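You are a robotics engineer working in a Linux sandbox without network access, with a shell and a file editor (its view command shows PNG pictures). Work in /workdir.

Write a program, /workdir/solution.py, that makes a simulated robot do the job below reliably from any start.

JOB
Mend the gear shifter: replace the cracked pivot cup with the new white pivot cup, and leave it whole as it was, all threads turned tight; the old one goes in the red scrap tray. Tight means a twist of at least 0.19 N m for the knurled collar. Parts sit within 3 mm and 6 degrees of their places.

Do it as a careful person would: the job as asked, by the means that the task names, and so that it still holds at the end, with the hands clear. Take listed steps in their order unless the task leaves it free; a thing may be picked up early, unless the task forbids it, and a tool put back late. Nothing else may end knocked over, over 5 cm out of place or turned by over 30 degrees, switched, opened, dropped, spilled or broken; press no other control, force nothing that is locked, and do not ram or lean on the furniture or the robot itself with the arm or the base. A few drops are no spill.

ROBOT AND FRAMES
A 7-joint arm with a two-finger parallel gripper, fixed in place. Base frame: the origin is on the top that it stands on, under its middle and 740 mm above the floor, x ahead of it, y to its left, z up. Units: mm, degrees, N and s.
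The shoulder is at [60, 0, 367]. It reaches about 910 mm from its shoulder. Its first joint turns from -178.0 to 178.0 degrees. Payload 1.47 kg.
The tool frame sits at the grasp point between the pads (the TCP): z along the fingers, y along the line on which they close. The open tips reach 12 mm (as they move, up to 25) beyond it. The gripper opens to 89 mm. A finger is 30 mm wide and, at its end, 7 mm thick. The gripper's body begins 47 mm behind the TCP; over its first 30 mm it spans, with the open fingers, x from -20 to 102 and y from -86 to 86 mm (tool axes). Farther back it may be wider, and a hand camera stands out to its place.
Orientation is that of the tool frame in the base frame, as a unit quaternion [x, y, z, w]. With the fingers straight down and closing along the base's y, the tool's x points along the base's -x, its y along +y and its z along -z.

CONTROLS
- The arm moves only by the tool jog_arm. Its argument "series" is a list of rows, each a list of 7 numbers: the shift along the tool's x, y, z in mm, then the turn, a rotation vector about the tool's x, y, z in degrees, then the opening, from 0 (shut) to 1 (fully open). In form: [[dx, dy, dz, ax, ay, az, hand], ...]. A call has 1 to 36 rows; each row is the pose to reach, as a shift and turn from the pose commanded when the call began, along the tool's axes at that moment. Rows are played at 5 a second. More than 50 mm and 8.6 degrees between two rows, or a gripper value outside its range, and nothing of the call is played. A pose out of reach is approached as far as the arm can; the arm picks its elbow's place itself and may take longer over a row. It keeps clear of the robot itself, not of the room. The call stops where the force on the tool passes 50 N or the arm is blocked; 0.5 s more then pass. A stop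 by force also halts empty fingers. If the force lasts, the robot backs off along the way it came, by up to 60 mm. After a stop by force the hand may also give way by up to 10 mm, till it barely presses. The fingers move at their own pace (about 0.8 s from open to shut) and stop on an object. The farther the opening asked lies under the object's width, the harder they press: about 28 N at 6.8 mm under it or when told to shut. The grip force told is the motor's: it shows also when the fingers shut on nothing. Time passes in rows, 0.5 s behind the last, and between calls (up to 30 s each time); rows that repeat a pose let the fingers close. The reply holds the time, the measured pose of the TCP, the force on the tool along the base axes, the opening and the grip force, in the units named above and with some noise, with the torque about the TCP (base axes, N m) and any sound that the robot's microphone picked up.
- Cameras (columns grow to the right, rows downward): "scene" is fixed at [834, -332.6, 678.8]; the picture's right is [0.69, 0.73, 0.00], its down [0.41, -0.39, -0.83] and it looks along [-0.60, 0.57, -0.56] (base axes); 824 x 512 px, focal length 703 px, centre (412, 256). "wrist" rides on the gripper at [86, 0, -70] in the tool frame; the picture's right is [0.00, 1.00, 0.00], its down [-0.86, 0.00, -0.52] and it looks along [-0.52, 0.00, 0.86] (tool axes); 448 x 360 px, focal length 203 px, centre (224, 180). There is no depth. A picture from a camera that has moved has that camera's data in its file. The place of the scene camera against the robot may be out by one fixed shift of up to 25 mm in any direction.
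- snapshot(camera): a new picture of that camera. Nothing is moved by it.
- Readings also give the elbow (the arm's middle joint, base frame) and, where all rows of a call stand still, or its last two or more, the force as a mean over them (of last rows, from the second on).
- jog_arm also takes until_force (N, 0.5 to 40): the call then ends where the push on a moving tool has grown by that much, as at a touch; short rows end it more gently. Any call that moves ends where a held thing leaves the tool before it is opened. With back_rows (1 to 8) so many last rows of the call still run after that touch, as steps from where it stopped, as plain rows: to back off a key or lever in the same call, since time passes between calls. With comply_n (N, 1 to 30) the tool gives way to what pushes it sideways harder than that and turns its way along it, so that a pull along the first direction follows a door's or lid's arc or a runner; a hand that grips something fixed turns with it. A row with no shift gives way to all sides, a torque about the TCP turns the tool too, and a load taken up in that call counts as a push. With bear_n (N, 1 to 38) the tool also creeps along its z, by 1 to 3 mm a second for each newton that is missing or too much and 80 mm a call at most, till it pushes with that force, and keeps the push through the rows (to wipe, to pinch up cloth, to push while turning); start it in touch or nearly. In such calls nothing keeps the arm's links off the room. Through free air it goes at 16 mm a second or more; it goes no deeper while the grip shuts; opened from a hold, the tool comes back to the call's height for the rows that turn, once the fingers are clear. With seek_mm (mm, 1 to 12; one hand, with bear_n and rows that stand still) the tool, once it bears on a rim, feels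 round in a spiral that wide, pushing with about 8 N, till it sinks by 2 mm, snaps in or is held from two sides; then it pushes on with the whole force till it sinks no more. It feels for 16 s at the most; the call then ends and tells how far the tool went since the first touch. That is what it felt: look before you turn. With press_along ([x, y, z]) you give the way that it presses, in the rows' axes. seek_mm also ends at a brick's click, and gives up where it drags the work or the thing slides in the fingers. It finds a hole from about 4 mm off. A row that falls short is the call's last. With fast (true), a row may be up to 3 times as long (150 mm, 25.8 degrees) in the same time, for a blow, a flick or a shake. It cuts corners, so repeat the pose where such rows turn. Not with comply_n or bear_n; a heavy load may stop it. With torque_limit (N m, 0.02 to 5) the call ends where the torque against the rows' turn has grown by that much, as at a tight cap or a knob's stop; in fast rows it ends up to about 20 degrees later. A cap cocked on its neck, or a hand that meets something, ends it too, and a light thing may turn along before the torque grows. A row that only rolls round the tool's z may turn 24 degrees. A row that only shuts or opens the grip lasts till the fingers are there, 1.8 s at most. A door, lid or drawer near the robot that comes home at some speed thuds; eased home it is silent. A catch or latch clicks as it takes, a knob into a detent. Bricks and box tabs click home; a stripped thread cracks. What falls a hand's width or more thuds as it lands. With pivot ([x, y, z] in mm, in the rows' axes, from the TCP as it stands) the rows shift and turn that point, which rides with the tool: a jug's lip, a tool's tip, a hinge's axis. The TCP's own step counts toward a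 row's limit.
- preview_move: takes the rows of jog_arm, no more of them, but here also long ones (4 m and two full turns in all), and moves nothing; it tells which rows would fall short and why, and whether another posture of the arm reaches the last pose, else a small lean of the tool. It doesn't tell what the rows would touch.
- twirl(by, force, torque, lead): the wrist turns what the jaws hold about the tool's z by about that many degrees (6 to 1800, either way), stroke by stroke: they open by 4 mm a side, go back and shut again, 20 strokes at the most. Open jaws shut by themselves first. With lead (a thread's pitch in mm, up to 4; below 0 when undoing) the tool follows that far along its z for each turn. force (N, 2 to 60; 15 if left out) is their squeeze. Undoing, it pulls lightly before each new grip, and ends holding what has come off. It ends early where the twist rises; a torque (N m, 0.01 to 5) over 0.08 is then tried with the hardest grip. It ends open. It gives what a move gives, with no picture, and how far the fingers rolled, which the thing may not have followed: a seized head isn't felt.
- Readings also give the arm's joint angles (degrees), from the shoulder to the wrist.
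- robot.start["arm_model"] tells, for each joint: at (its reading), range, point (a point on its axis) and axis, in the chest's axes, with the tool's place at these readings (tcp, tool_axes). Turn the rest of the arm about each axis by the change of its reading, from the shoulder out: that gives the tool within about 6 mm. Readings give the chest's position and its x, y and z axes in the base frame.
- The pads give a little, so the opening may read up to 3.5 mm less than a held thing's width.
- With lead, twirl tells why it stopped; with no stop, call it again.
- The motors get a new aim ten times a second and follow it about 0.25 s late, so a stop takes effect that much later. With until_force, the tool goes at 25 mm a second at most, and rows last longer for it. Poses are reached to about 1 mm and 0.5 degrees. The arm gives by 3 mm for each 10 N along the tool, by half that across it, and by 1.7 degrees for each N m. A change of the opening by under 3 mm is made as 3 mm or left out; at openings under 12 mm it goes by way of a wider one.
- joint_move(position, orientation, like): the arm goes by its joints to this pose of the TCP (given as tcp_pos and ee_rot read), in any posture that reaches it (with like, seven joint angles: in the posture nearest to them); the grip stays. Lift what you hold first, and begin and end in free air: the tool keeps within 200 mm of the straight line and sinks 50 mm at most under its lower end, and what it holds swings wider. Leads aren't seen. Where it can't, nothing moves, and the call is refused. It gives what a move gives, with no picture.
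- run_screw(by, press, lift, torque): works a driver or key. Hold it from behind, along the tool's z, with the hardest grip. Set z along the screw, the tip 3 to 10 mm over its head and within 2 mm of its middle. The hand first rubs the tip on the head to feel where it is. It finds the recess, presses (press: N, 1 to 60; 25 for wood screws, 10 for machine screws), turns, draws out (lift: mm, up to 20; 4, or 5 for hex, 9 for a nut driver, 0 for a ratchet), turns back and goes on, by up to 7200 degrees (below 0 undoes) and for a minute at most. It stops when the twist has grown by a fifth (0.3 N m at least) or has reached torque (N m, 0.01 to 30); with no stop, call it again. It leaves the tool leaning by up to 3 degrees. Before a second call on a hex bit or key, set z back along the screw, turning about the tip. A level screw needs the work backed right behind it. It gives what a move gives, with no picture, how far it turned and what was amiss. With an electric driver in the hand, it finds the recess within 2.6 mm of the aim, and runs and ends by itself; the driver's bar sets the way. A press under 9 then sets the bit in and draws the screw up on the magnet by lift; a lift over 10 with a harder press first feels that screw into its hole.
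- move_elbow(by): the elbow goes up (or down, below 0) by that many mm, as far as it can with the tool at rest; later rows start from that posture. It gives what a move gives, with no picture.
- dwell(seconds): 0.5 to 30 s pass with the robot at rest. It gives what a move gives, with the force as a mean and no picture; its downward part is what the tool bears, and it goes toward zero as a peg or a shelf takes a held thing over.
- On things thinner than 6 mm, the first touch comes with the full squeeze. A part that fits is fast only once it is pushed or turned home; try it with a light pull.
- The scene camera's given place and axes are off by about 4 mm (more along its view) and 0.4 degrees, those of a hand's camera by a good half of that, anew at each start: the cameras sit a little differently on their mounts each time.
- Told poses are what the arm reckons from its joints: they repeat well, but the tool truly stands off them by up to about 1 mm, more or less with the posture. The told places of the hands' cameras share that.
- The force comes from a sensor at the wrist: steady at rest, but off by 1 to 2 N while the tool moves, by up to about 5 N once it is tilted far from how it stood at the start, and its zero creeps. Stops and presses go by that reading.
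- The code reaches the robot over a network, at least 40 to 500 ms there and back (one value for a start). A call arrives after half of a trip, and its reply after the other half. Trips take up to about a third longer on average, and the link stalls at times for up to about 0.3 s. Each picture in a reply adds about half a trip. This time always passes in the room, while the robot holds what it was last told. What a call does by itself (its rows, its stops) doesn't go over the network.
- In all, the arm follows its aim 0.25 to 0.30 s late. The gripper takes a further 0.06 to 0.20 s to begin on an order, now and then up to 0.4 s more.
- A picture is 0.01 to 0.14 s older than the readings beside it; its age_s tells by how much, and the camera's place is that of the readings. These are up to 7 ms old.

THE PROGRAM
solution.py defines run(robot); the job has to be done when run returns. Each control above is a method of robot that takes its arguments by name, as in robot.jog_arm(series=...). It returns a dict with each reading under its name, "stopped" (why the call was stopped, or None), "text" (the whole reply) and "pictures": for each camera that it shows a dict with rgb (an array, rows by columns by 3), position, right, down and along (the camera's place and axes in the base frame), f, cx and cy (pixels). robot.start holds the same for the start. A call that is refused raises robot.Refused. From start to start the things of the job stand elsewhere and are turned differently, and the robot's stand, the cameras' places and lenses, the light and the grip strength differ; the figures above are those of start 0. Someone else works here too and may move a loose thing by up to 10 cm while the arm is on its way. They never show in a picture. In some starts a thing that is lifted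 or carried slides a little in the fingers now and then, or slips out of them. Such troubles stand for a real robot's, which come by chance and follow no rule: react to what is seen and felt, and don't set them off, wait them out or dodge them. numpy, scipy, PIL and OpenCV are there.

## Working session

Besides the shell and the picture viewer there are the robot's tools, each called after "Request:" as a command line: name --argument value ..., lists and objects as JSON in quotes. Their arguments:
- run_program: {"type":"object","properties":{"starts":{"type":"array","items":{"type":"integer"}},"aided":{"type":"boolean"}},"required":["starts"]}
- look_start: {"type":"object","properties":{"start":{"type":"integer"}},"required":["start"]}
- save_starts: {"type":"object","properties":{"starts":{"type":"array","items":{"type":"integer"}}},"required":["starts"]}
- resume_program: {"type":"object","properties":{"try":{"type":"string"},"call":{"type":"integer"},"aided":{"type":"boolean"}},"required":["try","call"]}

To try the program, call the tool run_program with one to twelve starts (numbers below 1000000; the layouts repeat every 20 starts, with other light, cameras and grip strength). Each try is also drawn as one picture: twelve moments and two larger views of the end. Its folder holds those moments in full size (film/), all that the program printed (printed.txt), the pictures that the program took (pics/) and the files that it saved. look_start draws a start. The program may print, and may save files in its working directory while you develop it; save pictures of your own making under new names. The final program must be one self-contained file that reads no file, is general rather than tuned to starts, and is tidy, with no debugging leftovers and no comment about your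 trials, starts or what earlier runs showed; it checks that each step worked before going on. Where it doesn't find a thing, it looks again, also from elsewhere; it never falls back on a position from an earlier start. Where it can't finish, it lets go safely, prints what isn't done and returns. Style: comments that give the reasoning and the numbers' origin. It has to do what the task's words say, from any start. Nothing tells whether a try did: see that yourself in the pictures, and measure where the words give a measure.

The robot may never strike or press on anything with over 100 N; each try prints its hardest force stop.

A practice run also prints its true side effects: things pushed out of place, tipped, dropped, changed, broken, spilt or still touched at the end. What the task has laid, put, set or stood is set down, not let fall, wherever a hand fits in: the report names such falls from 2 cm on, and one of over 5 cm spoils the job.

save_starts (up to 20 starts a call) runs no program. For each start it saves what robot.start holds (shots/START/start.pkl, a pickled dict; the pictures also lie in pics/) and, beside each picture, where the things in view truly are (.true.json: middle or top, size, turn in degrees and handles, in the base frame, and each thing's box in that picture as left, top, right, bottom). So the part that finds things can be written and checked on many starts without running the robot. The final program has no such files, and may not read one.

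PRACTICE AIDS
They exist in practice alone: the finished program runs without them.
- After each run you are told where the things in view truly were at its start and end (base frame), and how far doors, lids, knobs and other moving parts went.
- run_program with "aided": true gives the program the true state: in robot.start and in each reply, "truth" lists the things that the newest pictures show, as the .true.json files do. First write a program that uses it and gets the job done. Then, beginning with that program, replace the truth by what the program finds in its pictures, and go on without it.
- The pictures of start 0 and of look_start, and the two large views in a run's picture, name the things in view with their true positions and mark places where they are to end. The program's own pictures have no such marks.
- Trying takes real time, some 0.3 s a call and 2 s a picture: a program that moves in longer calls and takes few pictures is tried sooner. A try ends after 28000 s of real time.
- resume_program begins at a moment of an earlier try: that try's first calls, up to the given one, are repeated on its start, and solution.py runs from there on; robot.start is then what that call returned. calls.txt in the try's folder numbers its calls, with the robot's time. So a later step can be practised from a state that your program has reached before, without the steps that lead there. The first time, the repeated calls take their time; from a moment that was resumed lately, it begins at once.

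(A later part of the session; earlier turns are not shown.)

```bash
cd /workdir/dev && cat p4_place.py
```

```text
# -------------------------------------------------------------------------------- the workplace

SURVEY_HEIGHT = 480       # the hand is far above everything here, and the arm still reaches 590 out
SURE = 0.47               # fits of a thing that is there rate 0.55 to 0.9, those of other things below 0.4


def roomiest(options, gap_of):
    """Of (cost, option) pairs, the cheapest once a price for narrow gaps is added."""
    def price(gap):
        return 300 / min(gap, 35) if gap > 2 else np.inf

    best, lowest = None, np.inf
    for cost, option in sorted(options, key=lambda pair: pair[0]):
        if cost + price(np.inf) >= lowest:
            break
        cost += price(gap_of(option))
        if cost < lowest:
            best, lowest = option, cost
    if best is None:
        raise Failed("the hand has no room there")
    return best


class Workplace:
    """What is known of the room, and how the hand gets about in it and looks at it."""

    def __init__(self, robot):
        self.robot, self.arm, self.kinematics = robot, Arm(robot), Kinematics(robot.start)
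        picture = robot.start["pictures"]["wrist"]
        axes = Rotation.from_matrix(np.c_[picture["right"], picture["down"], picture["along"]]).as_matrix()
        self.mount = self.told_mount = self.arm.pose.inverse() @ Pose(picture["position"], axes)

        self.stand = Thing("robot's stand", None, STAND_SHAPE, solids=STAND_SOLIDS)
        self.stand.pose = Pose([0, 0, 0])
        self.housing = Thing("shifter", "red", HOUSING_SHAPE, 180, HOUSING_SOLIDS)
        self.leaflet = Thing("leaflet", "pale", LEAFLET_SHAPE, 360, LEAFLET_SOLIDS)
        self.tray = Thing("scrap tray", "red", TRAY_SHAPE, 180, TRAY_SOLIDS)
        self.holder = Thing("lever holder", "pale", HOLDER_SHAPE, 90)
        # The pinches keep the palm above the lever's top and the fingertips above the neck.
        # The boot is hollow rubber, so the fingers close on it by 6 mm only.
        self.boot = Part("dust boot", "dark", boot_shape(), seat=100, pinch=6, width=57, shut=51)
        self.collar = Part("collar", "brass", COLLAR_SHAPE, seat=76, pinch=27, width=50)
        self.lever = Part("lever", "blue", LEVER_SHAPE, seat=37.5, pinch=85, width=12, sunk=57, solids=LEVER_SOLIDS)
        self.old_cup = Part("cracked cup", "brown", cup_shape("brown"), seat=66, pinch=25, width=30, sunk=19)
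        self.new_cup = Part("white cup", "pale", cup_shape("pale"), seat=66, pinch=25, width=30, sunk=19)
        self.things = [self.stand, self.housing, self.leaflet, self.tray, self.holder,
                       self.boot, self.collar, self.lever, self.old_cup, self.new_cup]

        self.held = self.grip = None            # the carried part, and its pose in the tool's axes
        self.table_rgb = self.table_edge = None
        self.walls, self.bare = [], np.zeros((0, 3))

    def known(self, but=()):
        return [thing for thing in self.things if thing.pose and thing is not self.held and thing not in but]

    def pile(self, place):
        """The things that stand on or in one another at that place."""
        return [thing for thing in self.known() if flat_distance(thing.pose.origin, place) < 15]

    def on_shifter(self, part):
        return flat_distance(part.pose.origin, self.housing.pose.origin) < 0.1 and part is not self.held

    # ---- getting about

    def clearance(self, poses, but=()):
        """The least gap that hand, load and forearm leave at these poses; 0 if one is out of reach."""
        obstacles = self.known(but) + self.walls
        skin = hand_skin(self.held.opening if self.held else self.arm.opening)
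        body = skin[skin[:, 2] < 0]
        if self.held:
            skin = np.vstack([skin, self.grip.apply(self.held.points[::4])])
        gap = min(distance_to(obstacles, np.vstack([pose.apply(skin) for pose in poses])).min(),
                  min(table_top(pose.apply(body)).min() for pose in poses))
        obstacles = self.known([self.stand]) + self.walls + [DECK, table_top]   # it minds its column itself
        for pose in poses[::3]:
            joints = self.kinematics.solve(pose) if gap > 0 else None
            if joints is None:
                return 0
            centres, radii = self.kinematics.forearm(joints)
            gap = min(gap, (distance_to(obstacles, centres) - radii).min())
        return gap

    def choose(self, options, but=()):
        """The best of (cost, hand pose) pairs that can be reached from above."""
        def way_up(pose):
            heights = np.arange(pose.origin[2] + 90, 400, 30)
            return [pose.raised(rise) for rise in (0, 20, 40, 60)] + [overhead(pose, z) for z in heights]
        return roomiest(options, lambda pose: self.clearance(way_up(pose), but))

    def level_way(self, target, height, bulge):
        """Poses from over the hand to over the target, bowed sideways; the wrist never passes its end."""
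        start, end = overhead(self.arm.aim, height), overhead(target, height)
        chord = end.origin - start.origin
        first = np.r_[self.arm.roll(), yaw_and_lean(start.axes)[1]]
        change = np.r_[roll_of(end), yaw_and_lean(end.axes)[1]] - first
        stations = [start]
        for k in fractions(max((np.linalg.norm(chord) + 2 * abs(bulge)) / 58, np.linalg.norm(change) / 30)):
            roll, *lean = first + k * change
            place = start.origin + k * chord + bulge * np.sin(np.pi * k) * unit(np.cross(UP, chord))
            stations.append(hand_pose(place, roll) @ Pose([0, 0, 0], turn(lean)))
        return through(stations)

    def travel(self, target):
        """Go up, across and down to a pose in free air."""
        def climb(pose, height):
            rise = height - self.arm.aim.origin[2]
            return [overhead(pose, height - (1 - k) * rise) for k in fractions(abs(rise) / 55)]

        lowest = max(self.arm.aim.origin[2], target.origin[2])
        ways = [((height - lowest + abs(bulge)) / 40, (height, bulge)) for bulge in (0, 100, -100, 200, -200)
                for height in np.arange(lowest, max(lowest, SURVEY_HEIGHT) + 1, 35)]
        height, bulge = roomiest(ways, lambda way: self.clearance(self.level_way(target, *way)[::-1]))
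        if height > self.arm.aim.origin[2] + 1:
            self.arm.follow(through([self.arm.aim] + climb(self.arm.aim, height)))
        self.arm.follow(through([self.arm.aim] + self.level_way(target, height, bulge)))
        self.arm.set_posture(self.kinematics.solve(self.arm.aim))
        if np.linalg.norm(self.arm.aim.origin - target.origin) > 0.1:
            self.arm.follow(through([self.arm.aim] + climb(target, target.origin[2])[:-1] + [target]))

    # ---- looking

    def look(self):
        view = View(self.robot.snapshot(camera="wrist")["pictures"]["wrist"], self.arm.pose, self.mount, self.arm.width)
        if self.held:
            view.hide([(self.arm.pose @ self.grip).apply(points) for _, points in self.held.shape])
        view.classify(np.median(view.rgb, axis=(0, 1)) if self.table_rgb is None else self.table_rgb)
        return view

    def panorama(self, place, count=3):
        """Pictures all round from high above a place, or from as near to that as the arm gets."""
        radius = np.clip(flat_distance(place, SHOULDER), 280, 580)
        place = at_height(SHOULDER + radius * heading(bearing(place - SHOULDER)), SURVEY_HEIGHT)
        rolls = ((np.arange(count) + 0.5) * 360 / count - 180) * (-1 if self.arm.roll() > 0 else 1)
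        self.travel(hand_pose(place, rolls[0]))
        views = [self.look()]
        for roll in rolls[1:]:
            self.arm.line(hand_pose(place, roll))
            views.append(self.look())
        return views

    def close_ups(self, place):
        """Pictures of a place from three sides, from as near as the hand has room."""
        inward = unit(at_height(self.housing.pose.origin - place, 0))
        views = []
        for roll in (100, 0, -100) if self.arm.roll() > 0 else (-100, 0, 100):
            self.travel(self.choose([(rise / 8 + aside / 8 + abs(more) / 10,
                                      hand_pose(place + rise * UP + aside * inward, roll + more))
                                     for rise in (110, 160, 240, 360) for aside in (0, 60, 120, 200)
                                     for more in (0, 35, -35)]))
            views.append(self.look())
        return views

    def lookouts(self, first):
        """That place, and then others spread over the table but well away from its walls."""
        places = [first]
        for place in sorted(self.bare, key=lambda p: flat_distance(p, first)):
            if (self.table_edge(place) > 150 and 280 < flat_distance(place, SHOULDER) < 580
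                    and min(flat_distance(place, other) for other in places) > 220):
                places.append(place)
        return places

    def look_alikes(self, thing):
        """The leaflet shows pictures of all the parts; the robot is both dark and pale."""
        return [other for other in self.known([thing])
                if other in (self.stand, self.leaflet) or other.colour == thing.colour]

    def sight(self, thing):
        """Take one picture. If the thing is about where it should be, update its pose and say so."""
        views = [self.look().past(self.look_alikes(thing))]
        if self.on_shifter(thing):
            seated = Pose(at_height(thing.pose.origin, thing.seat))
            pose, rating = best_fit(thing.built_in(), [seated, seated.raised(8)], views, RISING)
            if abs(pose.origin[2] - thing.seat) < 2.5:
                pose = seated
        else:
            pose, rating = best_fit(thing, [thing.pose], views, SLIDING + TURNING * (thing is not self.lever))
        if rating > SURE:
            thing.pose = pose
        return rating > SURE

    def recognise(self, thing, views, grid, attitudes, levels=(0,), freedom=SLIDING + TURNING, keep=4):
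        """The likeliest pose of the thing over that grid, resting at one of these heights."""
        guesses = [thing.pose] if thing.pose else []
        for level in levels:
            for axes in attitudes:
                height = thing.centre(thing.resting(level * UP, axes))[2]
                peaks = grid.peaks(grid.blobs(views, thing.colour, height, thing.radius), 6)
                guesses += [thing.resting(peak + level * UP, axes) for peak in peaks if self.table_edge(peak) > -30]
        return best_fit(thing, guesses, views, freedom, keep)

    def inspect(self, thing, place):
        """Measure from close by how a thing stands, leans or lies at about that place."""
        views = [view.past(self.look_alikes(thing)) for view in self.close_ups(place)]
        grid, level = Grid(place, 140, 4), SLIDING + TURNING
        if isinstance(thing, Part):                     # it may also have fallen onto something
            pose, _ = self.recognise(thing, views, grid, thing.attitudes(), (0, 50), level + RISING, 10)
            results = []
            # Only its holes tell a part's ends apart. More freedom has to earn a clearly better fit.
            for guess in (pose, pose @ Pose([0, 0, thing.height], turn([180, 0, 0]))):
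                on_table = thing.resting(at_height(thing.centre(guess), 0), guess.axes)
                results += [(0.08, *rated(thing, on_table, views, level)),
                            (0.04, *rated(thing, guess, views, level + RISING)),
                            (0.00, *rated(thing, guess, views, level + RISING + TIPPING))]
            _, pose, rating = max(results, key=lambda result: result[0] + result[2])
        else:
            pose, rating = self.recognise(thing, views, grid, thing.attitudes())
        if rating > SURE:
            thing.pose = pose
        return rating > SURE

    def search(self, thing):
        """Find a thing that has fallen or been moved: first where it last was, then all over."""
        last = thing.centre()
        if self.inspect(thing, last):
            return
        for place in self.lookouts(last):
            views = [view.past(self.look_alikes(thing), self.table_edge) for view in self.panorama(place)]
            pose, rating = self.recognise(thing, views, Grid(place, 500, 5), thing.attitudes())
            if rating > SURE / 2 and self.inspect(thing, thing.centre(pose)):
                return
        raise Failed(f"the {thing.name} is nowhere to be seen")

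    # ---- the first look round

    def map_table(self, views):
        """The table's edge, and the places on it that are bare for 45 mm all round."""
        grid = Grid(views[0].hand.origin, 800, 5)
        table = find_table([view.past([self.stand]) for view in views], grid)
        self.bare = grid.points[::4, ::4][grid.spacing * ndimage.distance_transform_edt(table)[::4, ::4] > 45]
        self.table = np.vstack([grid.points[table], FOOT[1]])
        self.table_axes = about_z(cv2.minAreaRect(self.table[:, :2].astype(np.float32))[2])
        self.table_edge = fence(self.table, self.table_axes)

    def refit_mount(self, shifter, views):
        """The told place of the camera is some mm out. True if the shifter's outline then fits."""
        mount, share = calibrate(shifter, [view.past([self.stand]) for view in views], self.told_mount)
        if share < 0.55:                                # 0.7 to 0.9 on the real shifter
            return False
        self.mount = mount
        return True

    def spot_shifter(self, shifter, views):
        """It shows as a dark knob above a red plate. The bare table round it gives the grey."""
        views = [view.past([self.stand]) for view in views]
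        grid = Grid(views[0].hand.origin, 600, 5)
        places = grid.peaks(np.sqrt(grid.blobs(views, "dark", 120, 28) * grid.blobs(views, "red", 5, 110)), 4)
        guesses = [shifter.resting(place, axes) for place in places for axes in shifter.attitudes()]
        shifter.pose, rating = best_fit(shifter, guesses, views, SLIDING + TURNING)
        if rating < 0.35 or not self.refit_mount(shifter, views):
            return False
        ring = shifter.pose.apply(lathe(None, (0, 135), (0, 150))[1])
        samples = [sample(view.rgb, view.project(ring))[sample(view.free, view.project(ring)) > 0.99] for view in views]
        self.table_rgb = np.median(np.vstack(samples), axis=0)
        return True

    def update(self, views):
        for view in views:
            view.camera = view.hand @ self.mount
            view.classify(self.table_rgb)

    def find_shifter(self, shifter):
        self.arm.line(overhead(self.arm.aim, SURVEY_HEIGHT))
        views = self.panorama(self.arm.aim.origin)
        self.map_table(views)
        if not (self.spot_shifter(shifter, views)
                or any(self.spot_shifter(shifter, self.panorama(place, 6)) for place in self.lookouts(self.arm.aim.origin))):
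            raise Failed("the shifter is nowhere to be seen")

    def find(self, thing, views):
        """Find a thing in these pictures, or else in more of them, which are added to the list.
        From this far, only the place of a small part can be told, not which way up it is."""
        middle = self.housing.pose.origin
        attitudes = thing.attitudes() if thing.symmetry else [np.eye(3)]
        for place in self.lookouts(middle):
            if place is not middle:
                views += self.panorama(place)
            pose, rating = self.recognise(thing, [view.past(self.known(), self.table_edge) for view in views],
                                          Grid(middle, 800, 5), attitudes)
            if rating > SURE:
                thing.pose = pose
                return True
        return False

    def survey(self):
        """Find everything, and measure the shifter's axis to within half a millimetre."""
        for thing in self.things[1:]:
            thing.pose = None
        shifter = Thing("shifter", "red", HOUSING_SHAPE + boot_shape(self.boot.seat), 180)
        self.find_shifter(shifter)
        outward = heading(bearing(shifter.pose.origin - SHOULDER))      # farther out, the deck hides less
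        views = self.panorama(SHOULDER + max(flat_distance(shifter.pose.origin, SHOULDER), 400) * outward, 6)
        if not self.spot_shifter(shifter, views):
            raise Failed("the shifter is not where it first seemed to be")
        self.housing.pose = shifter.pose
        self.update(views)
        self.map_table(views)
        if not self.find(self.leaflet, views):
            raise Failed("the leaflet, which the arm must keep clear of, is nowhere to be seen")
        # Any side of the table may be a wall, but for the one from which the leaflet is read.
        self.walls = [fence(np.vstack([self.table, self.leaflet.pose.apply([0, -1000, 0])]), self.table_axes)]

        close = []
        for roll, height in ((135, 215), (45, 190), (-45, 215), (-135, 190)):
            move = self.arm.line if close else self.travel
            move(hand_pose(at_height(shifter.pose.origin, height), roll))
            close.append(self.look())
        if not self.refit_mount(shifter, close):
            raise Failed("the shifter does not look as it should")
        self.housing.pose = shifter.pose
        for part in (self.old_cup, self.lever, self.collar, self.boot):
            part.pose = Pose(at_height(shifter.pose.origin, part.seat))
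        self.update(views)
        for thing in (self.tray, self.holder, self.new_cup):
            if not self.find(thing, views) and thing is not self.holder:
                raise Failed(f"the {thing.name} is nowhere to be seen")
```

```bash
cd /workdir/dev && cat p5_job.py; cat log.py; cat build.sh; cat sum.py
```

```text
# -------------------------------------------------------------------------------------- the job

PAD = 20                  # the pads take a part this far beyond the TCP, 5 mm from their tips
LEANS = (0, 15, -15, 25, -25, 33, -33, 45, 55)      # below -35 the camera would meet the table
LEAD = 1.5                # the collar's thread: mm a turn, and four turns long
STROKE = 128              # the hand turns the collar between this roll and its opposite
TIGHT = 0.3               # N m: half as much again as asked for; the pads slip at about 0.4
ATTEMPTS = 5


class Job(Workplace):
    """Each step can be begun again from wherever a failed attempt has left its part."""

    # ---- taking a part

    def grasps(self, part, leans):
        """(cost, hand pose) pairs that close across the part, however it stands or lies."""
        axis, tilt = part.pose.axis, np.eye(3)
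        if abs(axis[2]) > 0.9:
            tilt = turn_between(UP, axis * np.sign(axis[2]))
            pinch = part.pose.apply([0, 0, part.pinch if axis[2] > 0 else min(part.pinch, part.height - part.pinch)])
            yaws = bearing(pinch - SHOULDER) + 180 - np.array(ROLLS)
        else:
            pinch = part.pose.apply([0, 0, max(part.pinch, 18)])    # leaves the tips room to stand it up
            yaws = bearing(axis) + np.array([0, 180])
        for yaw in yaws:
            for lean in leans:
                axes = tilt @ hand_axes(yaw, lean)
                hand = Pose(pinch - PAD * axes[:, 2], axes)
                hand = hand.raised(max(2 - hand.apply(hand_skin(part.width))[:, 2].min(), 0))
                righting = self.righting_lean(hand.inverse() @ part.pose)
                awkward = abs(righting) / 5 + 10 * (abs(righting) > 1) + 2 * max(righting - 60, -35 - righting, 0)
                if abs(roll_of(hand)) < 160:
                    yield abs(roll_of(hand)) / 15 + awkward, hand

    @staticmethod
    def righting_lean(grip):
        """The lean of the hand at which a part that is held like this is upright."""
        return float(np.degrees(np.arctan2(grip.axis[0], -grip.axis[2])))

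    def hover(self, hand, pile):
        """That hand pose, raised until fingers and load are well above the pile."""
        lowest = hand.apply(self.grip.apply(self.held.points) if self.held else hand_skin(0))[:, 2].min()
        return hand.raised(max([thing.top() + 25 - lowest for thing in pile] + [60]))

    def pick(self, part, leans=LEANS):
        """Close the fingers on a part. It may be moved until the last moment, so it is looked at
        from above and once more between the open fingers."""
        arm = self.arm
        for attempt in range(ATTEMPTS):
            arm.set_opening(part.opening)
            planned, pile = part.centre(), self.pile(part.pose.origin)
            hand = self.choose(self.grasps(part, leans), pile)
            self.travel(self.hover(hand, pile))
            if not self.sight(part):
                self.search(part)
                continue
            shift = part.centre() - planned
            if np.linalg.norm(shift) > 8:
                continue
            hand, planned = hand.shifted(shift), part.centre()
            above = self.hover(hand, pile)
            arm.line(above)
            if not arm.line(hand, step=5, until_force=4) and (self.on_shifter(part) or self.sight(part) or attempt > 1):
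                shift = part.centre() - planned
                if np.linalg.norm(shift) < 4:
                    arm.line(hand.shifted(shift))
                    if arm.grip(part.width, part.shut):
                        self.grip = arm.aim.inverse() @ part.pose
                        return
                    arm.set_opening(part.opening)
            arm.line(above)
        raise Failed(f"the {part.name} could not be gripped")

    def take(self, part, leans=LEANS):
        """Pick a part and lift it clear of what it sits in or on."""
        self.pick(part, leans)
        if part is self.collar and self.on_shifter(part):
            self.unscrew()
        self.held = part
        if self.arm.line(self.hover(self.arm.aim, self.pile(part.pose.origin)), step=5, until_force=15):
            self.held = None
            raise Failed(f"the {part.name} is stuck")

    def take_straight(self, part):
        """Hold a part along the fingers. One that has fallen over, or stands where only a leaning
        hand fits, is first stood up in the open."""
        for _ in range(ATTEMPTS):
            self.take(part)
            if abs(self.righting_lean(self.grip)) < 3:
                return
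            self.park()
        raise Failed(f"the {part.name} could not be stood up")

    # ---- putting it down

    def placing(self, spots, lean=None, rolls=ROLLS, but=()):
        """The hand pose that rests the held part on the best of these (cost, place) pairs."""
        lean = self.righting_lean(self.grip) if lean is None else lean
        return self.choose([(cost + abs(roll) / 15,
                             self.held.resting(spot, hand_pose(spot, roll, lean).axes @ self.grip.axes) @ self.grip.inverse())
                            for cost, spot in spots for roll in rolls], but)

    def lower(self, hand, slack=9, seek=False):
        """Let the held part down until it bears. A part that has slid in the fingers bears some
        5 mm early; one that bears more than `slack` early has caught on something."""
        arm, depth = self.arm, hand.origin[2]
        arm.line(hand.raised(arm.aim.origin[2] - depth))
        arm.to_height(depth - 6, step=2.5, until_force=4)
        if seek and arm.height > depth + slack:
            arm.follow([arm.aim] * 3, bear_n=8, seek_mm=6)
            if arm.height > depth + 3:
                arm.to_height(depth - 6, step=2, until_force=4)
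        if arm.height > depth + slack:
            raise Failed(f"the {self.held.name} caught on its way down")

    def let_go(self, part, pose):
        """Open, draw back, and see that the part has stayed in that pose."""
        self.arm.set_opening(part.opening)
        self.held, part.pose = None, pose
        self.arm.line(self.hover(self.arm.aim, self.pile(pose.origin)), step=12)
        if not self.sight(part):
            self.search(part)

    def free_spots(self):
        """A few (cost, place) pairs on the bare table: roomy, in easy reach and near the shifter."""
        reach = np.linalg.norm((self.bare - SHOULDER)[:, :2], axis=1)
        spots = self.bare[(reach > 320) & (reach < 620)]
        room = np.min([distance_to(self.known() + [self.table_edge], spots + z * UP) for z in (10, 80, 150)], axis=0)
        costs = (np.linalg.norm(spots - self.housing.pose.origin, axis=1) / 10 - np.minimum(room, 130)) / 3
        chosen = []
        for i in np.argsort(costs):
            if len(chosen) < 6 and all(flat_distance(spots[i], spot) > 70 for _, spot in chosen):
                chosen.append((costs[i], spots[i]))
        return chosen

    def park(self):
        """Set the held part aside: upright if the hand can lean that far, else on its side."""
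        part, lean = self.held, self.righting_lean(self.grip)
        upright = -38 < lean < 66
        if part is self.lever and upright:
            return self.stand_lever()
        hand = self.placing(self.free_spots(), lean if upright else lean - 90 * np.sign(lean))
        self.travel(self.hover(hand, []))
        self.lower(hand)
        self.let_go(part, hand @ self.grip)

    def approach(self, thing, placing):
        """Bring the held part over a loose thing, which may have been moved; returns placing()."""
        for _ in range(ATTEMPTS):
            planned, hand = thing.centre(), placing()
            self.travel(self.hover(hand, [thing]).raised(20))
            if not self.sight(thing):
                self.search(thing)
            elif flat_distance(thing.centre(), planned) < 8:
                return hand.shifted(thing.centre() - planned)
        raise Failed(f"the {thing.name} does not stay in its place")

    def stand_lever(self):
        """Upright, the lever keeps its seat ring. If the hand has no room at the holder, the hole
        of the parked collar serves as well."""
        def placing(stand):
            floor = stand.pose.origin + (4 if stand is self.holder else 0) * UP
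            return self.placing([(0, floor)], but=[stand])

        for stand in self.known([thing for thing in self.things if thing not in (self.holder, self.collar)]):
            try:
                placing(stand)
            except Failed:
                continue
            hand = self.approach(stand, lambda: placing(stand))
            self.lower(hand, seek=True)
            self.let_go(self.lever, hand @ self.grip)
            if stand is self.collar:                    # its wide hole lets the lever lean
                self.search(self.lever)
            return
        raise Failed("there is nothing in reach to stand the lever in")

    # ---- the thread

    def regrip_collar(self, roll):
        """The collar stays on its thread while the hand turns back."""
        collar = self.collar
        self.arm.set_opening(collar.width + 12)
        self.arm.roll_to(roll)
        self.arm.line(hand_pose(collar.pose.apply([0, 0, collar.pinch + PAD]), roll))
        if not self.arm.grip(collar.width):
            raise Failed("the collar is not between the fingers")

    def turn_collar(self, roll, **options):
        before = self.arm.roll()
        stopped = self.arm.roll_to(roll, LEAD, **options)
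        height = self.collar.pose.origin[2] - LEAD * (self.arm.roll() - before) / 360
        self.collar.pose = Pose(at_height(self.collar.pose.origin, max(height, self.collar.seat)))
        return stopped

    def unscrew(self):
        """Four turns take six strokes. After each, a light pull tells whether the collar is free."""
        for _ in range(10):
            self.turn_collar(-STROKE)
            level = self.arm.aim
            if not self.arm.line(level.raised(8), step=1, until_force=5):
                return
            self.arm.line(level)
            self.regrip_collar(STROKE)
        raise Failed("the collar does not come off its thread")

    def screw(self):
        """Run the collar down until it resists, then tighten it in steps of 3 degrees (0.05 N m)."""
        for _ in range(10):
            if self.turn_collar(STROKE, torque_limit=0.2):
                break
            self.regrip_collar(-STROKE)
        else:
            raise Failed("the collar does not take its thread")
        self.regrip_collar(0)
        for _ in range(25):
            self.arm.roll_to(self.arm.roll() + 3)
            if self.arm.twist > TIGHT:
                return
        raise Failed("the collar does not get tight")

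    # ---- the steps

    def remove(self, part):
        self.take(part)
        self.park()

    def scrap(self, part):
        def placing():
            """The middle of the tray's floor, or as near to that as the arm reaches."""
            return self.placing([(np.hypot(x, y) / 5, self.tray.pose.apply([x, y, 4]))
                                 for x in (0, 22, -22, 44, -44) for y in (0, 16, -16)])

        self.take_straight(part)
        try:
            placing()
        except Failed:                                  # a hand that leans outward reaches farther
            self.park()
            self.take(part, leans=[33])
        hand = self.approach(self.tray, placing)
        self.lower(hand)
        self.let_go(part, hand @ self.grip)
        if np.any(np.abs(self.tray.pose.local(part.centre())) > [68, 52, 30]):
            raise Failed(f"the {part.name} is not in the tray")

    def install(self, part):
        self.take_straight(part)
        threaded = part is self.collar
        seat = at_height(self.housing.pose.origin, part.seat + 4 * LEAD * threaded)
        pile = self.pile(seat)
        hand = self.placing([(0, seat)], rolls=[-STROKE] if threaded else ROLLS, but=pile)
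        self.travel(self.hover(hand, pile))
        # Squeezed, the boot binds on the lever's shaft 11 mm up; let go, it slides home.
        self.lower(hand, slack=20 if part is self.boot else 9, seek=True)
        if threaded:
            self.held, part.pose = None, Pose(seat)
            self.screw()
        self.let_go(part, Pose(at_height(seat, part.seat)))
        if not self.on_shifter(part) or part.pose.origin[2] != part.seat:
            raise Failed(f"the {part.name} is not in its seat")

    def regroup(self):
        """After a failed attempt: get the hand free and empty, and know where its part is."""
        arm, part = self.arm, self.held
        if part and arm.held_width is not None:
            arm.line(self.hover(arm.aim, self.pile(arm.aim.apply([0, 0, PAD]))), step=5, until_force=15)
            return self.park()
        self.held = None
        if part:
            place = at_height(part.centre(arm.pose @ self.grip), 0)
            part.pose = part.resting(place, np.eye(3))
        arm.set_opening(part.opening if part else min(arm.width + 20, FULL_OPENING))
        arm.line(overhead(arm.aim, max(arm.height, 215)), step=12)
        if part:
            if flat_distance(place, self.housing.pose.origin) < 10:     # it may have dropped into its seat
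                part.pose = Pose(at_height(self.housing.pose.origin, part.seat))
                if self.sight(part):
                    return
            self.search(part)

    def persist(self, step, *arguments):
        for attempt in range(ATTEMPTS):
            try:
                if attempt:
                    self.regroup()
                return step(*arguments)
            except (Failed, self.robot.Refused) as trouble:
                print(f"Attempt {attempt + 1} failed: {trouble}.")
                if attempt == ATTEMPTS - 1:
                    raise

    def withdraw(self):
        """Leave the hand empty and well above the work; what it holds is set down first."""
        arm = self.arm
        if self.held and arm.held_width is not None:
            arm.to_height(0, step=3, until_force=4)
        arm.set_opening(min(arm.width + 20, FULL_OPENING))
        arm.line(overhead(arm.aim, max(arm.height, 320)))

    def mend(self):
        steps = [("find the shifter, the white cup and the tray", self.survey),
                 ("take off the dust boot", self.remove, self.boot),
                 ("unscrew the collar", self.remove, self.collar),
                 ("lift out the lever with its seat ring", self.remove, self.lever),
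                 ("put the cracked cup in the scrap tray", self.scrap, self.old_cup),
                 ("put in the white cup", self.install, self.new_cup),
                 ("put back the lever with its seat ring", self.install, self.lever),
                 ("screw the collar on tight", self.install, self.collar),
                 ("put back the dust boot", self.install, self.boot)]
        try:
            while steps:
                self.persist(*steps[0][1:])
                print(f"Done: {steps.pop(0)[0]}.")
        except (Failed, self.robot.Refused):
            print("Not done: " + "; ".join(step[0] for step in steps) + ".")
        self.withdraw()


def run(robot):
    Job(robot).mend()


# ---- development log
import pickle as _pk, time as _time, builtins as _b, traceback as _tb
_STD=('time','tcp_pos','ee_rot','force','wrist_torque','grip_width','grip_force','joint angles','elbow','chest position','chest axes',"joints allow a turn about the tool's z of",'mean force')
_LF=open('log.txt','w')
def _p(*a): _b.print(*a,file=_LF,flush=True)
def print(*a):
    _p('>>>',*a)
    if not str(a[0]).startswith('Done') or 'back the dust' in a[0]: _b.print(*a)
def _ps(p):
    if p is None: return 'None'
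    return '%s tilt %.1f yaw %.0f'%(p.origin.round(1).tolist(),angle_between(p.axis,UP),bearing(p.axis if abs(p.axis[2])<.9999 else p.axes[:,0]))
class _Log:
    def __init__(s,robot): s._r=robot; s.start=robot.start; s.Refused=robot.Refused; s.n=0; s.last=robot.start; s.seen={}; s.snaps=[]; s.truth={}
    def __getattr__(s,name):
        f=getattr(s._r,name)
        def call(**kw):
            s.n+=1
            try: r=f(**kw)
            except s.Refused as e: _p(f'#{s.n}',name,'REFUSED',e); raise
            if name=='snapshot':
                s.snaps.append(dict(n=s.n,cam=kw['camera'],pic=r['pictures'][kw['camera']],truth=r.get('truth'),last={k:v for k,v in s.last.items() if k not in('pictures','truth')}))
                _p(f'#{s.n} snap {len(s.snaps)-1}',kw['camera'])
                for t in r.get('truth') or []:
                    s.truth[t['name']]=t
                    v=(t.get('centre'),t.get('yaw'),t.get('tilt'),t.get('foot_top_z'))
                    if s.seen.get(t['name'])!=v and t['name']!='scrap': _p('      T',t['name'],*v)
                    s.seen[t['name']]=v
            elif 'tcp_pos' in r:
                s.last=r; R=Rotation.from_quat(r['ee_rot']).as_matrix(); y,l=yaw_and_lean(R)
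                _p(f'#{s.n}',name[:5],{k:v for k,v in kw.items() if k not in('series','position','orientation','like')} or '','t',r['time'],r['tcp_pos'],'yaw %.0f lean %.0f %.0f'%(y,l[0],l[1]),'F',r.get('mean force',r['force']),'Tz',r['wrist_torque'][2],'w',r['grip_width'],r['grip_force'],'q',[round(q) for q in r['joint angles']],*[l[:110] for l in r['text'].split('\n') if l.split(':')[0] not in _STD])
            else: _p(f'#{s.n}',name,r['text'][:300])
            return r
        return call
_bf=best_fit
def best_fit(thing,guesses,views,*a,**k):
    p,q=_bf(thing,guesses,views,*a,**k); _p('   FIT',thing.name,len(views),'views',_ps(p),'q %.2f'%q); return p,q
_rm=roomiest
def roomiest(options,gap_of):
    t=_time.process_time()
    try: b=_rm(options,gap_of)
    except Failed: _p('   PLAN none'); raise
    _p('   PLAN',(b.origin.round(1).tolist(),'roll %.0f'%roll_of(b),yaw_and_lean(b.axes)[1].round().tolist()) if isinstance(b,Pose) else [round(x) for x in b],'gap %.0f'%gap_of(b),'%.1fs'%(_time.process_time()-t)); return b
_cal=calibrate
def calibrate(sh,v,m):
    r=_cal(sh,v,m); _p('   CAL',_ps(sh.pose),(m.inverse()@r[0]).origin.round(1),'%.2f'%r[1]); return r
def _wrap(name):
    f=getattr(Job,name)
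    def g(s,*a,**k):
        _p('  >',name,*[x.name for x in a if isinstance(x,Thing)]); r=f(s,*a,**k)
        if name in('inspect','search'): _p('  <',name,r,_ps(a[0].pose))
        return r
    setattr(Job,name,g)
for _n in ('pick','park','lower','let_go','inspect','search','regroup','screw','unscrew','find'): _wrap(_n)
_lk=Job.look
def _look(s):
    v=_lk(s); P=lambda p: p and (p.origin,p.axes)
    s.robot.snaps[-1]['state']=dict(mount=P(s.mount),rgb=s.table_rgb,poses={t.name:P(t.pose) for t in s.things},held=s.held and s.held.name,grip=P(s.grip)); return v
Job.look=_look
_run=run
def run(robot):
    L=_Log(robot); t=_time.process_time()
    try: _run(L)
    except Exception: print(_tb.format_exc()[-900:])
    finally:
        _pk.dump(dict(start=dict(robot.start),snaps=L.snaps),open('snaps.pkl','wb')); print('cpu',round(_time.process_time()-t),'snaps',len(L.snaps))
#!/bin/bash
cd /workdir/dev; cat p1_geom.py p2_arm.py p3_vision.py p4_place.py p5_job.py "$@" > ../solution.py; python3 -m py_compile ../solution.py; wc -l ../solution.py
import sys,re,glob,collections
Q=collections.defaultdict(list)
for f in sorted(sum([glob.glob('/workdir/runs/%s*/log.txt'%a) for a in sys.argv[1:]],[])):
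    L=open(f).read().split('\n'); r=f.split('/')[-2]; ev=[]; step=0; gaps=[]; tz=[]; fmax=0
    for i,l in enumerate(L):
        if l.startswith('>>> Done'): step+=1
        m=re.match(r'   FIT (.*) (\d+) views .* q (\S+)',l)
        if m: Q[(m[1],min(int(m[2]),6),step)].append((float(m[3]),r[4:]))
        m=re.search(r'gap (\d+)',l)
        if m and int(m[1])<18: gaps.append('%d:%s'%(step,m[1]))
        if 'bear_n' in l: ev.append('seek%d'%step)
        if l.startswith('  > search'): ev.append('search%d:%s'%(step,l[11:]))
        if l.startswith('>>> Att') or l.startswith('>>> Not') or 'REFUSED' in l: ev.append('[%d %s]'%(step,l[22:70]))
        if 'out of reach' in l and l[0]=='#': ev.append('short%d'%step)
        if l.startswith('  > let_go collar') and step==7: tz+=re.findall(r'Tz (\S+)',L[i-1])
        if l.startswith('   CAL'): Q[('cal',0,0)].append((float(l.split()[-1]),r[4:]))
        m=re.search(r' F (\[.*?\])',l)
        if m: fmax=max(fmax,sum(x*x for x in eval(m[1]))**.5)
    print(r,'steps',step,'Tz',*tz,'F %.0f'%fmax,'gaps',*gaps,'|',*ev)
for k in sorted(Q): v=sorted(Q[k]); print(k,len(v),'med',v[len(v)//2][0],v[:3])
```

```bash
cd /workdir && grep -n "Done\|Attempt\|REFUSED\|bear_n" runs/012_start48/log.txt | cut -c1-250; awk '/Done: put the cracked/{f=1} f' runs/012_start48/log.txt | cut -c1-260 | head -120
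```

```text
54:>>> Done: find the shifter, the white cup and the tray.
86:>>> Done: take off the dust boot.
163:>>> Done: unscrew the collar.
203:>>> Done: lift out the lever with its seat ring.
236:>>> Done: put the cracked cup in the scrap tray.
243:#158 joint_move REFUSED it found no way there; nothing moved
263:#173 jog_a {'bear_n': 8, 'seek_mm': 6} t 392.1 [-9.9, -378.4, 109.2] yaw 84 lean -0 1 F [1.26, 0.3, 6.88] Tz 0.16 w 30.0 28.0 q [-99, 11, -1, 147, 0, 21, -4] the tool went since the first touch: [0.1, 1.2, 0.1]
268:>>> Attempt 1 failed: the arm fell short (out of reach).
299:>>> Done: put in the white cup.
326:#214 jog_a {'bear_n': 8, 'seek_mm': 6} t 488.4 [-9.0, -379.7, 154.7] yaw 81 lean -0 0 F [-0.36, -0.11, 6.11] Tz 0.01 w 12.0 27.3 q [-92, 3, -8, 146, 1, 30, -2] the tool went since the first touch: [0.6, 0.8, -1.0]
328:>>> Attempt 1 failed: the lever caught on its way down.
347:#224 jog_a {'bear_n': 8, 'seek_mm': 6} t 527.6 [5.2, -647.0, 119.3] yaw 86 lean 1 1 F [1.21, 0.36, 6.07] Tz -0.01 w 12.0 27.9 q [-93, 49, -3, 80, 4, 50, -4] the tool went since the first touch: [-4.8, 3.6, -1.9]
349:>>> Attempt 2 failed: the lever caught on its way down.
367:#233 jog_a {'bear_n': 8, 'seek_mm': 6} t 563.2 [2.8, -645.3, 117.6] yaw 86 lean 1 1 F [0.23, 0.59, 6.02] Tz -0.01 w 12.0 28.2 q [-92, 49, -4, 81, 5, 50, -4] the tool went since the first touch: [-5.7, 3.3, -1.6]
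410:>>> Done: put back the lever with its seat ring.
475:>>> Done: screw the collar on tight.
523:>>> Done: put back the dust boot.
>>> Done: put the cracked cup in the scrap tray.
  > pick white cup
#155 jog_a  t 334.8 [262.8, -58.4, 109.3] yaw 162 lean 0 0 F [0.37, -0.23, -0.24] Tz -0.01 w 49.9 0.0 q [37, -39, -78, 175, -72, 40, 46]
   PLAN ([91.5, -698.2, 45.0], 'roll -45', [0.0, 0.0, 0.0]) gap 22 0.6s
   PLAN [179, 0] gap 48 0.2s
#156 jog_a  t 337.4 [262.4, -58.2, 179.1] yaw 162 lean 0 0 F [0.1, -0.7, -0.1] Tz 0.0 w 49.9 0.0 q [26, -60, -56, 175, -53, 63, 38]
#157 jog_a  t 343.1 [91.6, -698.0, 178.6] yaw 138 lean 0 -0 F [0.4, -0.5, -0.3] Tz 0.0 w 49.9 0.1 q [68, -74, -113, 50, -63, 84, -25]
#158 joint_move REFUSED it found no way there; nothing moved
#159 jog_a  t 345.3 [91.6, -698.2, 105.5] yaw 138 lean -0 -0 F [0.0, -0.3, 0.2] Tz 0.0 w 49.9 0.1 q [67, -80, -116, 52, -66, 77, -24]
#160 snap 23 wrist
   FIT white cup 1 views [90.1, -695.9, 0.0] tilt 0.0 yaw 0 q 0.79
#161 jog_a  t 347.1 [90.7, -696.3, 104.9] yaw 138 lean -0 -0 F [0.2, -0.5, -0.2] Tz 0.0 w 49.9 0.0 q [66, -79, -116, 53, -66, 77, -24]
#162 jog_a {'until_force': 4} t 350.4 [90.8, -695.8, 44.7] yaw 138 lean -0 -0 F [0.6, -0.1, 0.1] Tz 0.0 w 49.9 0.1 q [68, -85, -118, 50, -68, 72, -24]
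#163 snap 24 wrist
   FIT white cup 1 views [90.5, -695.6, 0.0] tilt 0.0 yaw 0 q 0.80
#164 jog_a  t 352.2 [90.6, -695.8, 44.8] yaw 138 lean -0 -0 F [0.4, -0.4, 0.1] Tz 0.0 w 49.9 0.1 q [68, -85, -118, 50, -68, 72, -24]
#165 jog_a  t 354.2 [90.7, -695.8, 44.9] yaw 138 lean -0 -0 F [0.31, -0.26, 0.46] Tz 0.0 w 30.0 28.1 q [68, -85, -118, 50, -68, 72, -24]
#166 jog_a {'until_force': 15} t 357.5 [90.9, -695.3, 105.1] yaw 138 lean -0 -0 F [0.2, -0.7, -0.3] Tz 0.0 w 30.0 27.7 q [66, -79, -116, 54, -66, 77, -23]
   PLAN ([-9.8, -380.0, 111.0], 'roll 0', [0.0, 0.0, 0.0]) gap 104 0.0s
   PLAN [206, 0] gap 52 0.1s
#167 jog_a  t 359.4 [91.1, -694.9, 205.5] yaw 138 lean -0 -0 F [0.1, -0.8, -0.5] Tz 0.0 w 30.0 27.5 q [67, -72, -112, 50, -62, 86, -25]
#168 jog_a  t 362.8 [-9.3, -379.6, 206.2] yaw 80 lean -0 0 F [0.3, -0.4, -0.1] Tz 0.0 w 30.0 27.8 q [-14, -47, -83, 140, -55, 62, 41]
#169 joint  t 365.8 [-10.3, -380.0, 206.0] yaw 80 lean 0 0 F [0.4, -0.2, -0.5] Tz 0.01 w 30.0 28.4 q [-103, -5, 2, 144, 0, 40, -1]
#170 jog_a  t 367.2 [-10.0, -380.3, 171.2] yaw 80 lean 0 0 F [0.3, -0.1, -0.6] Tz 0.0 w 30.0 27.5 q [-102, 1, 2, 146, 0, 34, 0]
  > lower
#171 jog_a  t 368.3 [-10.0, -380.1, 171.4] yaw 80 lean 0 0 F [0.11, -0.34, -0.39] Tz 0.0 w 30.0 27.6 q [-102, 0, 2, 146, 0, 34, 0]
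#172 jog_a {'until_force': 4} t 373.6 [-10.1, -379.5, 122.9] yaw 80 lean 0 0 F [0.3, -0.3, -0.4] Tz 0.01 w 30.0 28.1 q [-101, 9, 1, 147, 0, 24, 0] stopped in row 22: the force on the tool changed by as much as was asked; the commanded pose now lies on the r
#173 jog_a {'bear_n': 8, 'seek_mm': 6} t 392.1 [-9.9, -378.4, 109.2] yaw 84 lean -0 1 F [1.26, 0.3, 6.88] Tz 0.16 w 30.0 28.0 q [-99, 11, -1, 147, 0, 21, -4] the tool went since the first touch: [0.1, 1.2, 0.1]
  > let_go white cup
#174 jog_a  t 394.3 [-9.8, -378.4, 109.1] yaw 84 lean -0 1 F [0.8, -0.9, 0.09] Tz 0.0 w 49.6 0.1 q [-99, 11, -1, 147, 0, 21, -4]
#175 jog_a  t 396.3 [-7.7, -375.0, 162.5] yaw 84 lean -1 1 F [0.6, -0.5, -0.1] Tz 0.0 w 49.6 0.0 q [-97, 1, -2, 148, -1, 31, -2]
#176 dwell {'seconds': 1.0} t 398.2 [-7.5, -375.2, 162.4] yaw 84 lean -1 1 F [0.4, -0.5, -0.09] Tz -0.01 w 49.6 0.0 q [-97, 1, -2, 147, -1, 31, -2]
>>> Attempt 1 failed: the arm fell short (out of reach).
  > regroup
#177 jog_a  t 399.9 [-7.5, -375.2, 162.4] yaw 84 lean -1 1 F [0.4, -0.46, -0.11] Tz -0.01 w 69.6 0.2 q [-97, 1, -2, 147, -1, 31, -2]
#178 jog_a  t 401.9 [-8.3, -376.3, 215.2] yaw 84 lean -1 1 F [0.5, -0.2, -0.2] Tz 0.0 w 69.6 0.1 q [-97, -7, -3, 145, -2, 41, -2]
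  > pick white cup
#179 jog_a  t 403.6 [-8.4, -376.3, 215.0] yaw 84 lean -1 1 F [0.56, -0.26, -0.2] Tz 0.0 w 49.6 0.1 q [-97, -7, -3, 145, -2, 41, -2]
   PLAN ([-9.8, -380.0, 111.0], 'roll 0', [0.0, 0.0, 0.0]) gap 104 0.4s
   PLAN [215, 0] gap 97 0.0s
#180 jog_a  t 405.2 [-9.8, -380.8, 214.6] yaw 79 lean -0 0 F [0.4, -0.2, -0.4] Tz 0.0 w 49.6 0.1 q [-97, -6, -4, 143, -1, 42, 1]
#181 joint  t 406.4 [-9.5, -380.2, 214.9] yaw 79 lean -0 0 F [0.4, 0.0, -0.4] Tz -0.01 w 49.6 0.1 q [-97, -6, -3, 144, -1, 42, 1]
#182 jog_a  t 407.8 [-9.8, -380.3, 170.7] yaw 79 lean -0 0 F [0.9, -0.4, -0.1] Tz 0.01 w 49.6 0.1 q [-96, 1, -4, 146, 0, 34, 0]
#183 snap 25 wrist
      T white pivot cup [-10.0, -380.0, 81.0] 128.0 0 [66.0, 95.0]
   FIT white cup 1 views [-9.8, -380.0, 66.8] tilt 0.0 yaw 0 q 0.73
#184 jog_a  t 409.6 [-9.6, -380.2, 170.9] yaw 79 lean -0 0 F [0.62, -0.31, 0.0] Tz 0.0 w 49.6 0.2 q [-96, 1, -4, 146, 0, 34, 0]
#185 jog_a {'until_force': 4} t 412.9 [-9.9, -380.1, 111.1] yaw 79 lean -0 0 F [0.8, -0.3, 0.0] Tz 0.0 w 49.6 0.2 q [-102, 11, 2, 146, -1, 22, 1]
#186 jog_a  t 414.1 [-9.9, -379.8, 110.8] yaw 79 lean -0 0 F [0.79, -0.51, 0.11] Tz 0.0 w 49.6 0.1 q [-102, 11, 2, 147, -1, 22, 1]
#187 jog_a  t 415.8 [-9.8, -379.9, 110.9] yaw 79 lean -0 0 F [0.9, -0.41, 0.32] Tz 0.0 w 30.0 27.5 q [-102, 11, 2, 146, -1, 22, 1]
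#188 jog_a {'until_force': 15} t 419.2 [-9.8, -379.9, 171.3] yaw 79 lean -0 0 F [0.5, -0.3, -0.2] Tz 0.0 w 30.0 28.2 q [-101, 0, 1, 146, 0, 34, 0]
   PLAN ([-9.8, -380.0, 111.0], 'roll 0', [0.0, 0.0, 0.0]) gap 104 0.0s
   PLAN [171, 0] gap 41 0.0s
#189 jog_a  t 420.4 [-9.8, -379.8, 171.0] yaw 79 lean -0 0 F [0.52, -0.38, -0.13] Tz -0.01 w 30.0 28.0 q [-101, 0, 1, 146, 0, 34, 0]
#190 joint  t 421.6 [-9.8, -379.8, 171.0] yaw 79 lean -0 0 F [0.7, -0.4, 0.0] Tz -0.01 w 30.0 28.2 q [-101, 0, 1, 146, 0, 34, 0]
  > lower
#191 jog_a  t 422.8 [-9.8, -379.8, 171.0] yaw 79 lean -0 0 F [0.55, -0.38, -0.09] Tz 0.0 w 30.0 28.2 q [-101, 0, 1, 146, 0, 34, 0]
#192 jog_a {'until_force': 4} t 429.1 [-9.4, -380.0, 110.9] yaw 79 lean -0 0 F [0.4, -0.5, 0.0] Tz 0.0 w 30.0 27.6 q [-100, 11, 0, 146, 0, 22, 0] stopped in row 27: the force on the tool changed by as much as was asked; the commanded pose now lies on the r
  > let_go white cup
#193 jog_a  t 430.8 [-9.4, -380.0, 110.9] yaw 79 lean -0 0 F [0.42, -0.49, -0.24] Tz -0.01 w 49.9 0.0 q [-100, 11, 0, 146, 0, 22, 0]
#194 jog_a  t 432.8 [-9.7, -380.0, 171.3] yaw 79 lean -0 0 F [0.0, -0.4, -0.1] Tz -0.01 w 49.9 0.1 q [-99, 0, -1, 146, 0, 34, 0]
#195 snap 26 wrist
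   FIT white cup 1 views [-9.8, -380.0, 65.3] tilt 0.0 yaw 0 q 0.54
>>> Done: put in the white cup.
  > pick lever
#196 jog_a  t 435.2 [-9.9, -379.8, 171.2] yaw 79 lean -0 0 F [0.15, -0.5, -0.27] Tz -0.01 w 31.9 0.0 q [-99, 0, -1, 146, 0, 34, 0]
   PLAN ([10.8, -649.7, 109.0], 'roll 0', [0.0, 0.0, 0.0]) gap 80 0.4s
   PLAN [218, 0] gap 61 0.1s
#197 jog_a  t 437.0 [-9.4, -379.5, 218.3] yaw 79 lean -0 0 F [0.6, -0.3, -0.3] Tz -0.01 w 31.9 0.0 q [-99, -6, -2, 144, 0, 43, 1]
#198 jog_a  t 439.9 [10.9, -649.8, 218.7] yaw 86 lean -0 0 F [0.6, -0.2, -0.2] Tz -0.01 w 31.9 0.0 q [-95, 42, 1, 75, -1, 63, 0]
#199 joint  t 441.1 [10.9, -649.3, 218.6] yaw 86 lean 0 0 F [0.6, 0.0, -0.2] Tz -0.01 w 31.9 0.1 q [-95, 42, 1, 75, -1, 63, 0]
#200 jog_a  t 442.5 [10.6, -649.5, 184.0] yaw 86 lean -0 0 F [0.5, -0.4, -0.1] Tz 0.0 w 31.9 0.0 q [-95, 44, 0, 77, 0, 59, 0]
#201 snap 27 wrist
   FIT lever 1 views [11.0, -650.0, 4.0] tilt 0.0 yaw 6 q 0.65
#202 jog_a  t 444.3 [10.7, -649.4, 183.9] yaw 86 lean 0 0 F [0.7, -0.6, -0.2] Tz -0.01 w 31.9 0.0 q [-95, 44, 0, 77, 0, 59, 0]
#203 jog_a {'until_force': 4} t 448.2 [11.1, -649.9, 108.6] yaw 86 lean 0 0 F [0.7, -0.5, -0.3] Tz 0.0 w 31.9 0.0 q [-94, 51, 0, 78, 0, 51, 0]
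#204 snap 28 wrist
   FIT lever 1 views [11.2, -649.5, 4.0] tilt 0.0 yaw 6 q 0.70
#205 jog_a  t 450.1 [11.1, -649.9, 108.7] yaw 86 lean 0 0 F [0.5, -0.5, -0.2] Tz 0.0 w 31.9 0.0 q [-94, 51, 0, 78, 0, 51, 0]
#206 jog_a  t 451.8 [11.1, -649.9, 108.7] yaw 86 lean -0 0 F [0.5, -0.53, -0.25] Tz 0.0 w 11.5 27.6 q [-94, 51, 0, 78, 0, 51, 0]
#207 jog_a {'until_force': 15} t 455.4 [10.9, -649.3, 170.1] yaw 86 lean 0 0 F [0.5, -0.2, -2.0] Tz 0.0 w 11.5 27.4 q [-94, 45, -1, 78, 1, 57, 0]
   PLAN ([-9.8, -380.0, 142.5], 'roll 0', [0.0, 0.0, 0.0]) gap 123 0.0s
   PLAN [260, 0] gap 60 0.1s
#208 jog_a  t 457.2 [10.9, -649.0, 259.5] yaw 86 lean 0 0 F [0.3, 0.0, -1.7] Tz 0.0 w 11.5 28.1 q [-93, 40, -2, 72, 1, 69, -1]
#209 jog_a  t 460.2 [-10.1, -379.7, 259.5] yaw 80 lean -0 -0 F [0.8, -0.3, -1.4] Tz 0.0 w 11.5 28.0 q [-95, -11, -5, 140, -1, 51, 1]
#210 joint  t 461.4 [-9.8, -380.4, 259.3] yaw 80 lean -0 -0 F [0.9, -0.4, -1.4] Tz 0.0 w 11.5 27.6 q [-95, -10, -5, 140, -1, 51, 1]
#211 jog_a  t 462.7 [-10.2, -380.1, 225.0] yaw 80 lean -0 -0 F [0.6, -0.4, -1.6] Tz 0.0 w 11.5 27.8 q [-95, -7, -6, 143, -1, 44, 1]
  > lower
#212 jog_a  t 463.9 [-10.3, -380.2, 225.2] yaw 80 lean -0 -0 F [0.69, -0.25, -1.65] Tz 0.0 w 11.5 28.2 q [-95, -7, -6, 143, -1, 44, 1]
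#213 jog_a {'until_force': 4} t 470.8 [-9.9, -380.7, 155.7] yaw 80 lean -0 -0 F [0.6, -0.8, -0.1] Tz 0.0 w 11.5 28.5 q [-94, 3, -6, 146, 0, 31, 0] stopped in row 30: the force on the tool changed by as much as was asked; the commanded pose now lies on the r
#214 jog_a {'bear_n': 8, 'seek_mm': 6} t 488.4 [-9.0, -379.7, 154.7] yaw 81 lean -0 0 F [-0.36, -0.11, 6.11] Tz 0.01 w 12.0 27.3 q [-92, 3, -8, 146, 1, 30, -2] the tool went since the first touch: [0.6, 0.8, -1.0]
#215 jog_a {'until_force': 4} t 490.0 [-8.8, -379.2, 154.9] yaw 81 lean -0 0 F [-0.3, -1.1, -1.1] Tz 0.01 w 12.0 28.3 q [-92, 3, -8, 147, 0, 30, -1] stopped in row 3: the force on the tool changed by as much as was asked; the commanded pose now lies on the ro
>>> Attempt 1 failed: the lever caught on its way down.
  > regroup
#216 jog_a {'until_force': 15} t 493.9 [-9.1, -378.2, 225.4] yaw 81 lean -0 -0 F [0.7, -0.4, -1.8] Tz 0.0 w 12.0 27.5 q [-91, -7, -9, 143, -2, 44, 0]
  > park
   PLAN ([10.7, -650.1, 109.0], 'roll 0', [0.0, 0.0, 0.0]) gap 117 0.0s
   PLAN ([10.7, -650.1, 109.0], 'roll 0', [0.0, 0.0, 0.0]) gap 117 0.1s
   PLAN [260, 0] gap 60 0.1s
#217 jog_a  t 495.5 [-8.8, -378.4, 260.1] yaw 81 lean -0 -0 F [0.6, -0.6, -1.9] Tz 0.0 w 12.0 28.1 q [-91, -11, -10, 140, -2, 51, 0]
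#218 jog_a  t 498.4 [11.9, -648.8, 258.9] yaw 86 lean -0 -0 F [0.6, -0.3, -1.6] Tz 0.0 w 12.0 27.6 q [-90, 40, -6, 72, 4, 69, -2]
#219 joint  t 499.6 [11.5, -650.2, 259.7] yaw 86 lean 0 0 F [0.5, -0.3, -1.7] Tz 0.0 w 12.0 28.2 q [-93, 40, -2, 71, 1, 69, -1]
#220 jog_a  t 501.4 [10.3, -649.5, 189.6] yaw 86 lean -0 -0 F [0.6, -0.2, -1.7] Tz 0.0 w 12.0 27.6 q [-93, 44, -2, 76, 2, 60, -1]
#221 snap 29 wrist
      T white pivot cup [-10.0, -380.0, 81.0] 132.0 0 [66.0, 95.0]
      T shift lever [10.0, -650.0, 137.0] -79.0 1 [72.0, 201.0]
      T blue seat ring [10.0, -650.0, 136.0] -80.0 1 [129.0, 142.0]
   FIT lever holder 1 views [10.4, -649.7, 0.0] tilt 0.0 yaw 90 q 0.86
  > lower
#222 jog_a  t 503.2 [10.3, -649.6, 190.0] yaw 86 lean 0 0 F [0.7, -0.5, -1.5] Tz 0.0 w 12.0 27.9 q [-93, 44, -2, 76, 2, 60, -1]
#223 jog_a {'until_force': 4} t 510.0 [10.2, -649.9, 121.3] yaw 86 lean 0 0 F [0.7, -0.6, -0.3] Tz -0.01 w 12.0 27.8 q [-92, 50, -3, 78, 2, 52, -2] stopped in row 30: the force on the tool changed by as much as was asked; the commanded pose now lies on the r
#224 jog_a {'bear_n': 8, 'seek_mm': 6} t 527.6 [5.2, -647.0, 119.3] yaw 86 lean 1 1 F [1.21, 0.36, 6.07] Tz -0.01 w 12.0 27.9 q [-93, 49, -3, 80, 4, 50, -4] the tool went since the first touch: [-4.8, 3.6, -1.9]
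#225 jog_a {'until_force': 4} t 529.2 [5.5, -646.8, 119.3] yaw 86 lean 1 1 F [1.0, -0.1, 0.7] Tz 0.0 w 12.0 28.3 q [-93, 49, -3, 80, 4, 50, -4] stopped in row 4: the force on the tool changed by as much as was asked; the commanded pose now lies on the ro
>>> Attempt 2 failed: the lever caught on its way down.
  > regroup
#226 jog_a {'until_force': 15} t 532.7 [5.3, -646.3, 178.9] yaw 86 lean 1 1 F [0.6, 0.0, -1.5] Tz -0.01 w 12.0 27.7 q [-92, 43, -4, 79, 4, 57, -4]
  > park
   PLAN ([10.4, -649.7, 109.0], 'roll 0', [0.0, 0.0, 0.0]) gap 117 0.1s
   PLAN ([10.4, -649.7, 109.0], 'roll 0', [0.0, 0.0, 0.0]) gap 117 0.0s
   PLAN [190, 0] gap 45 0.0s
```

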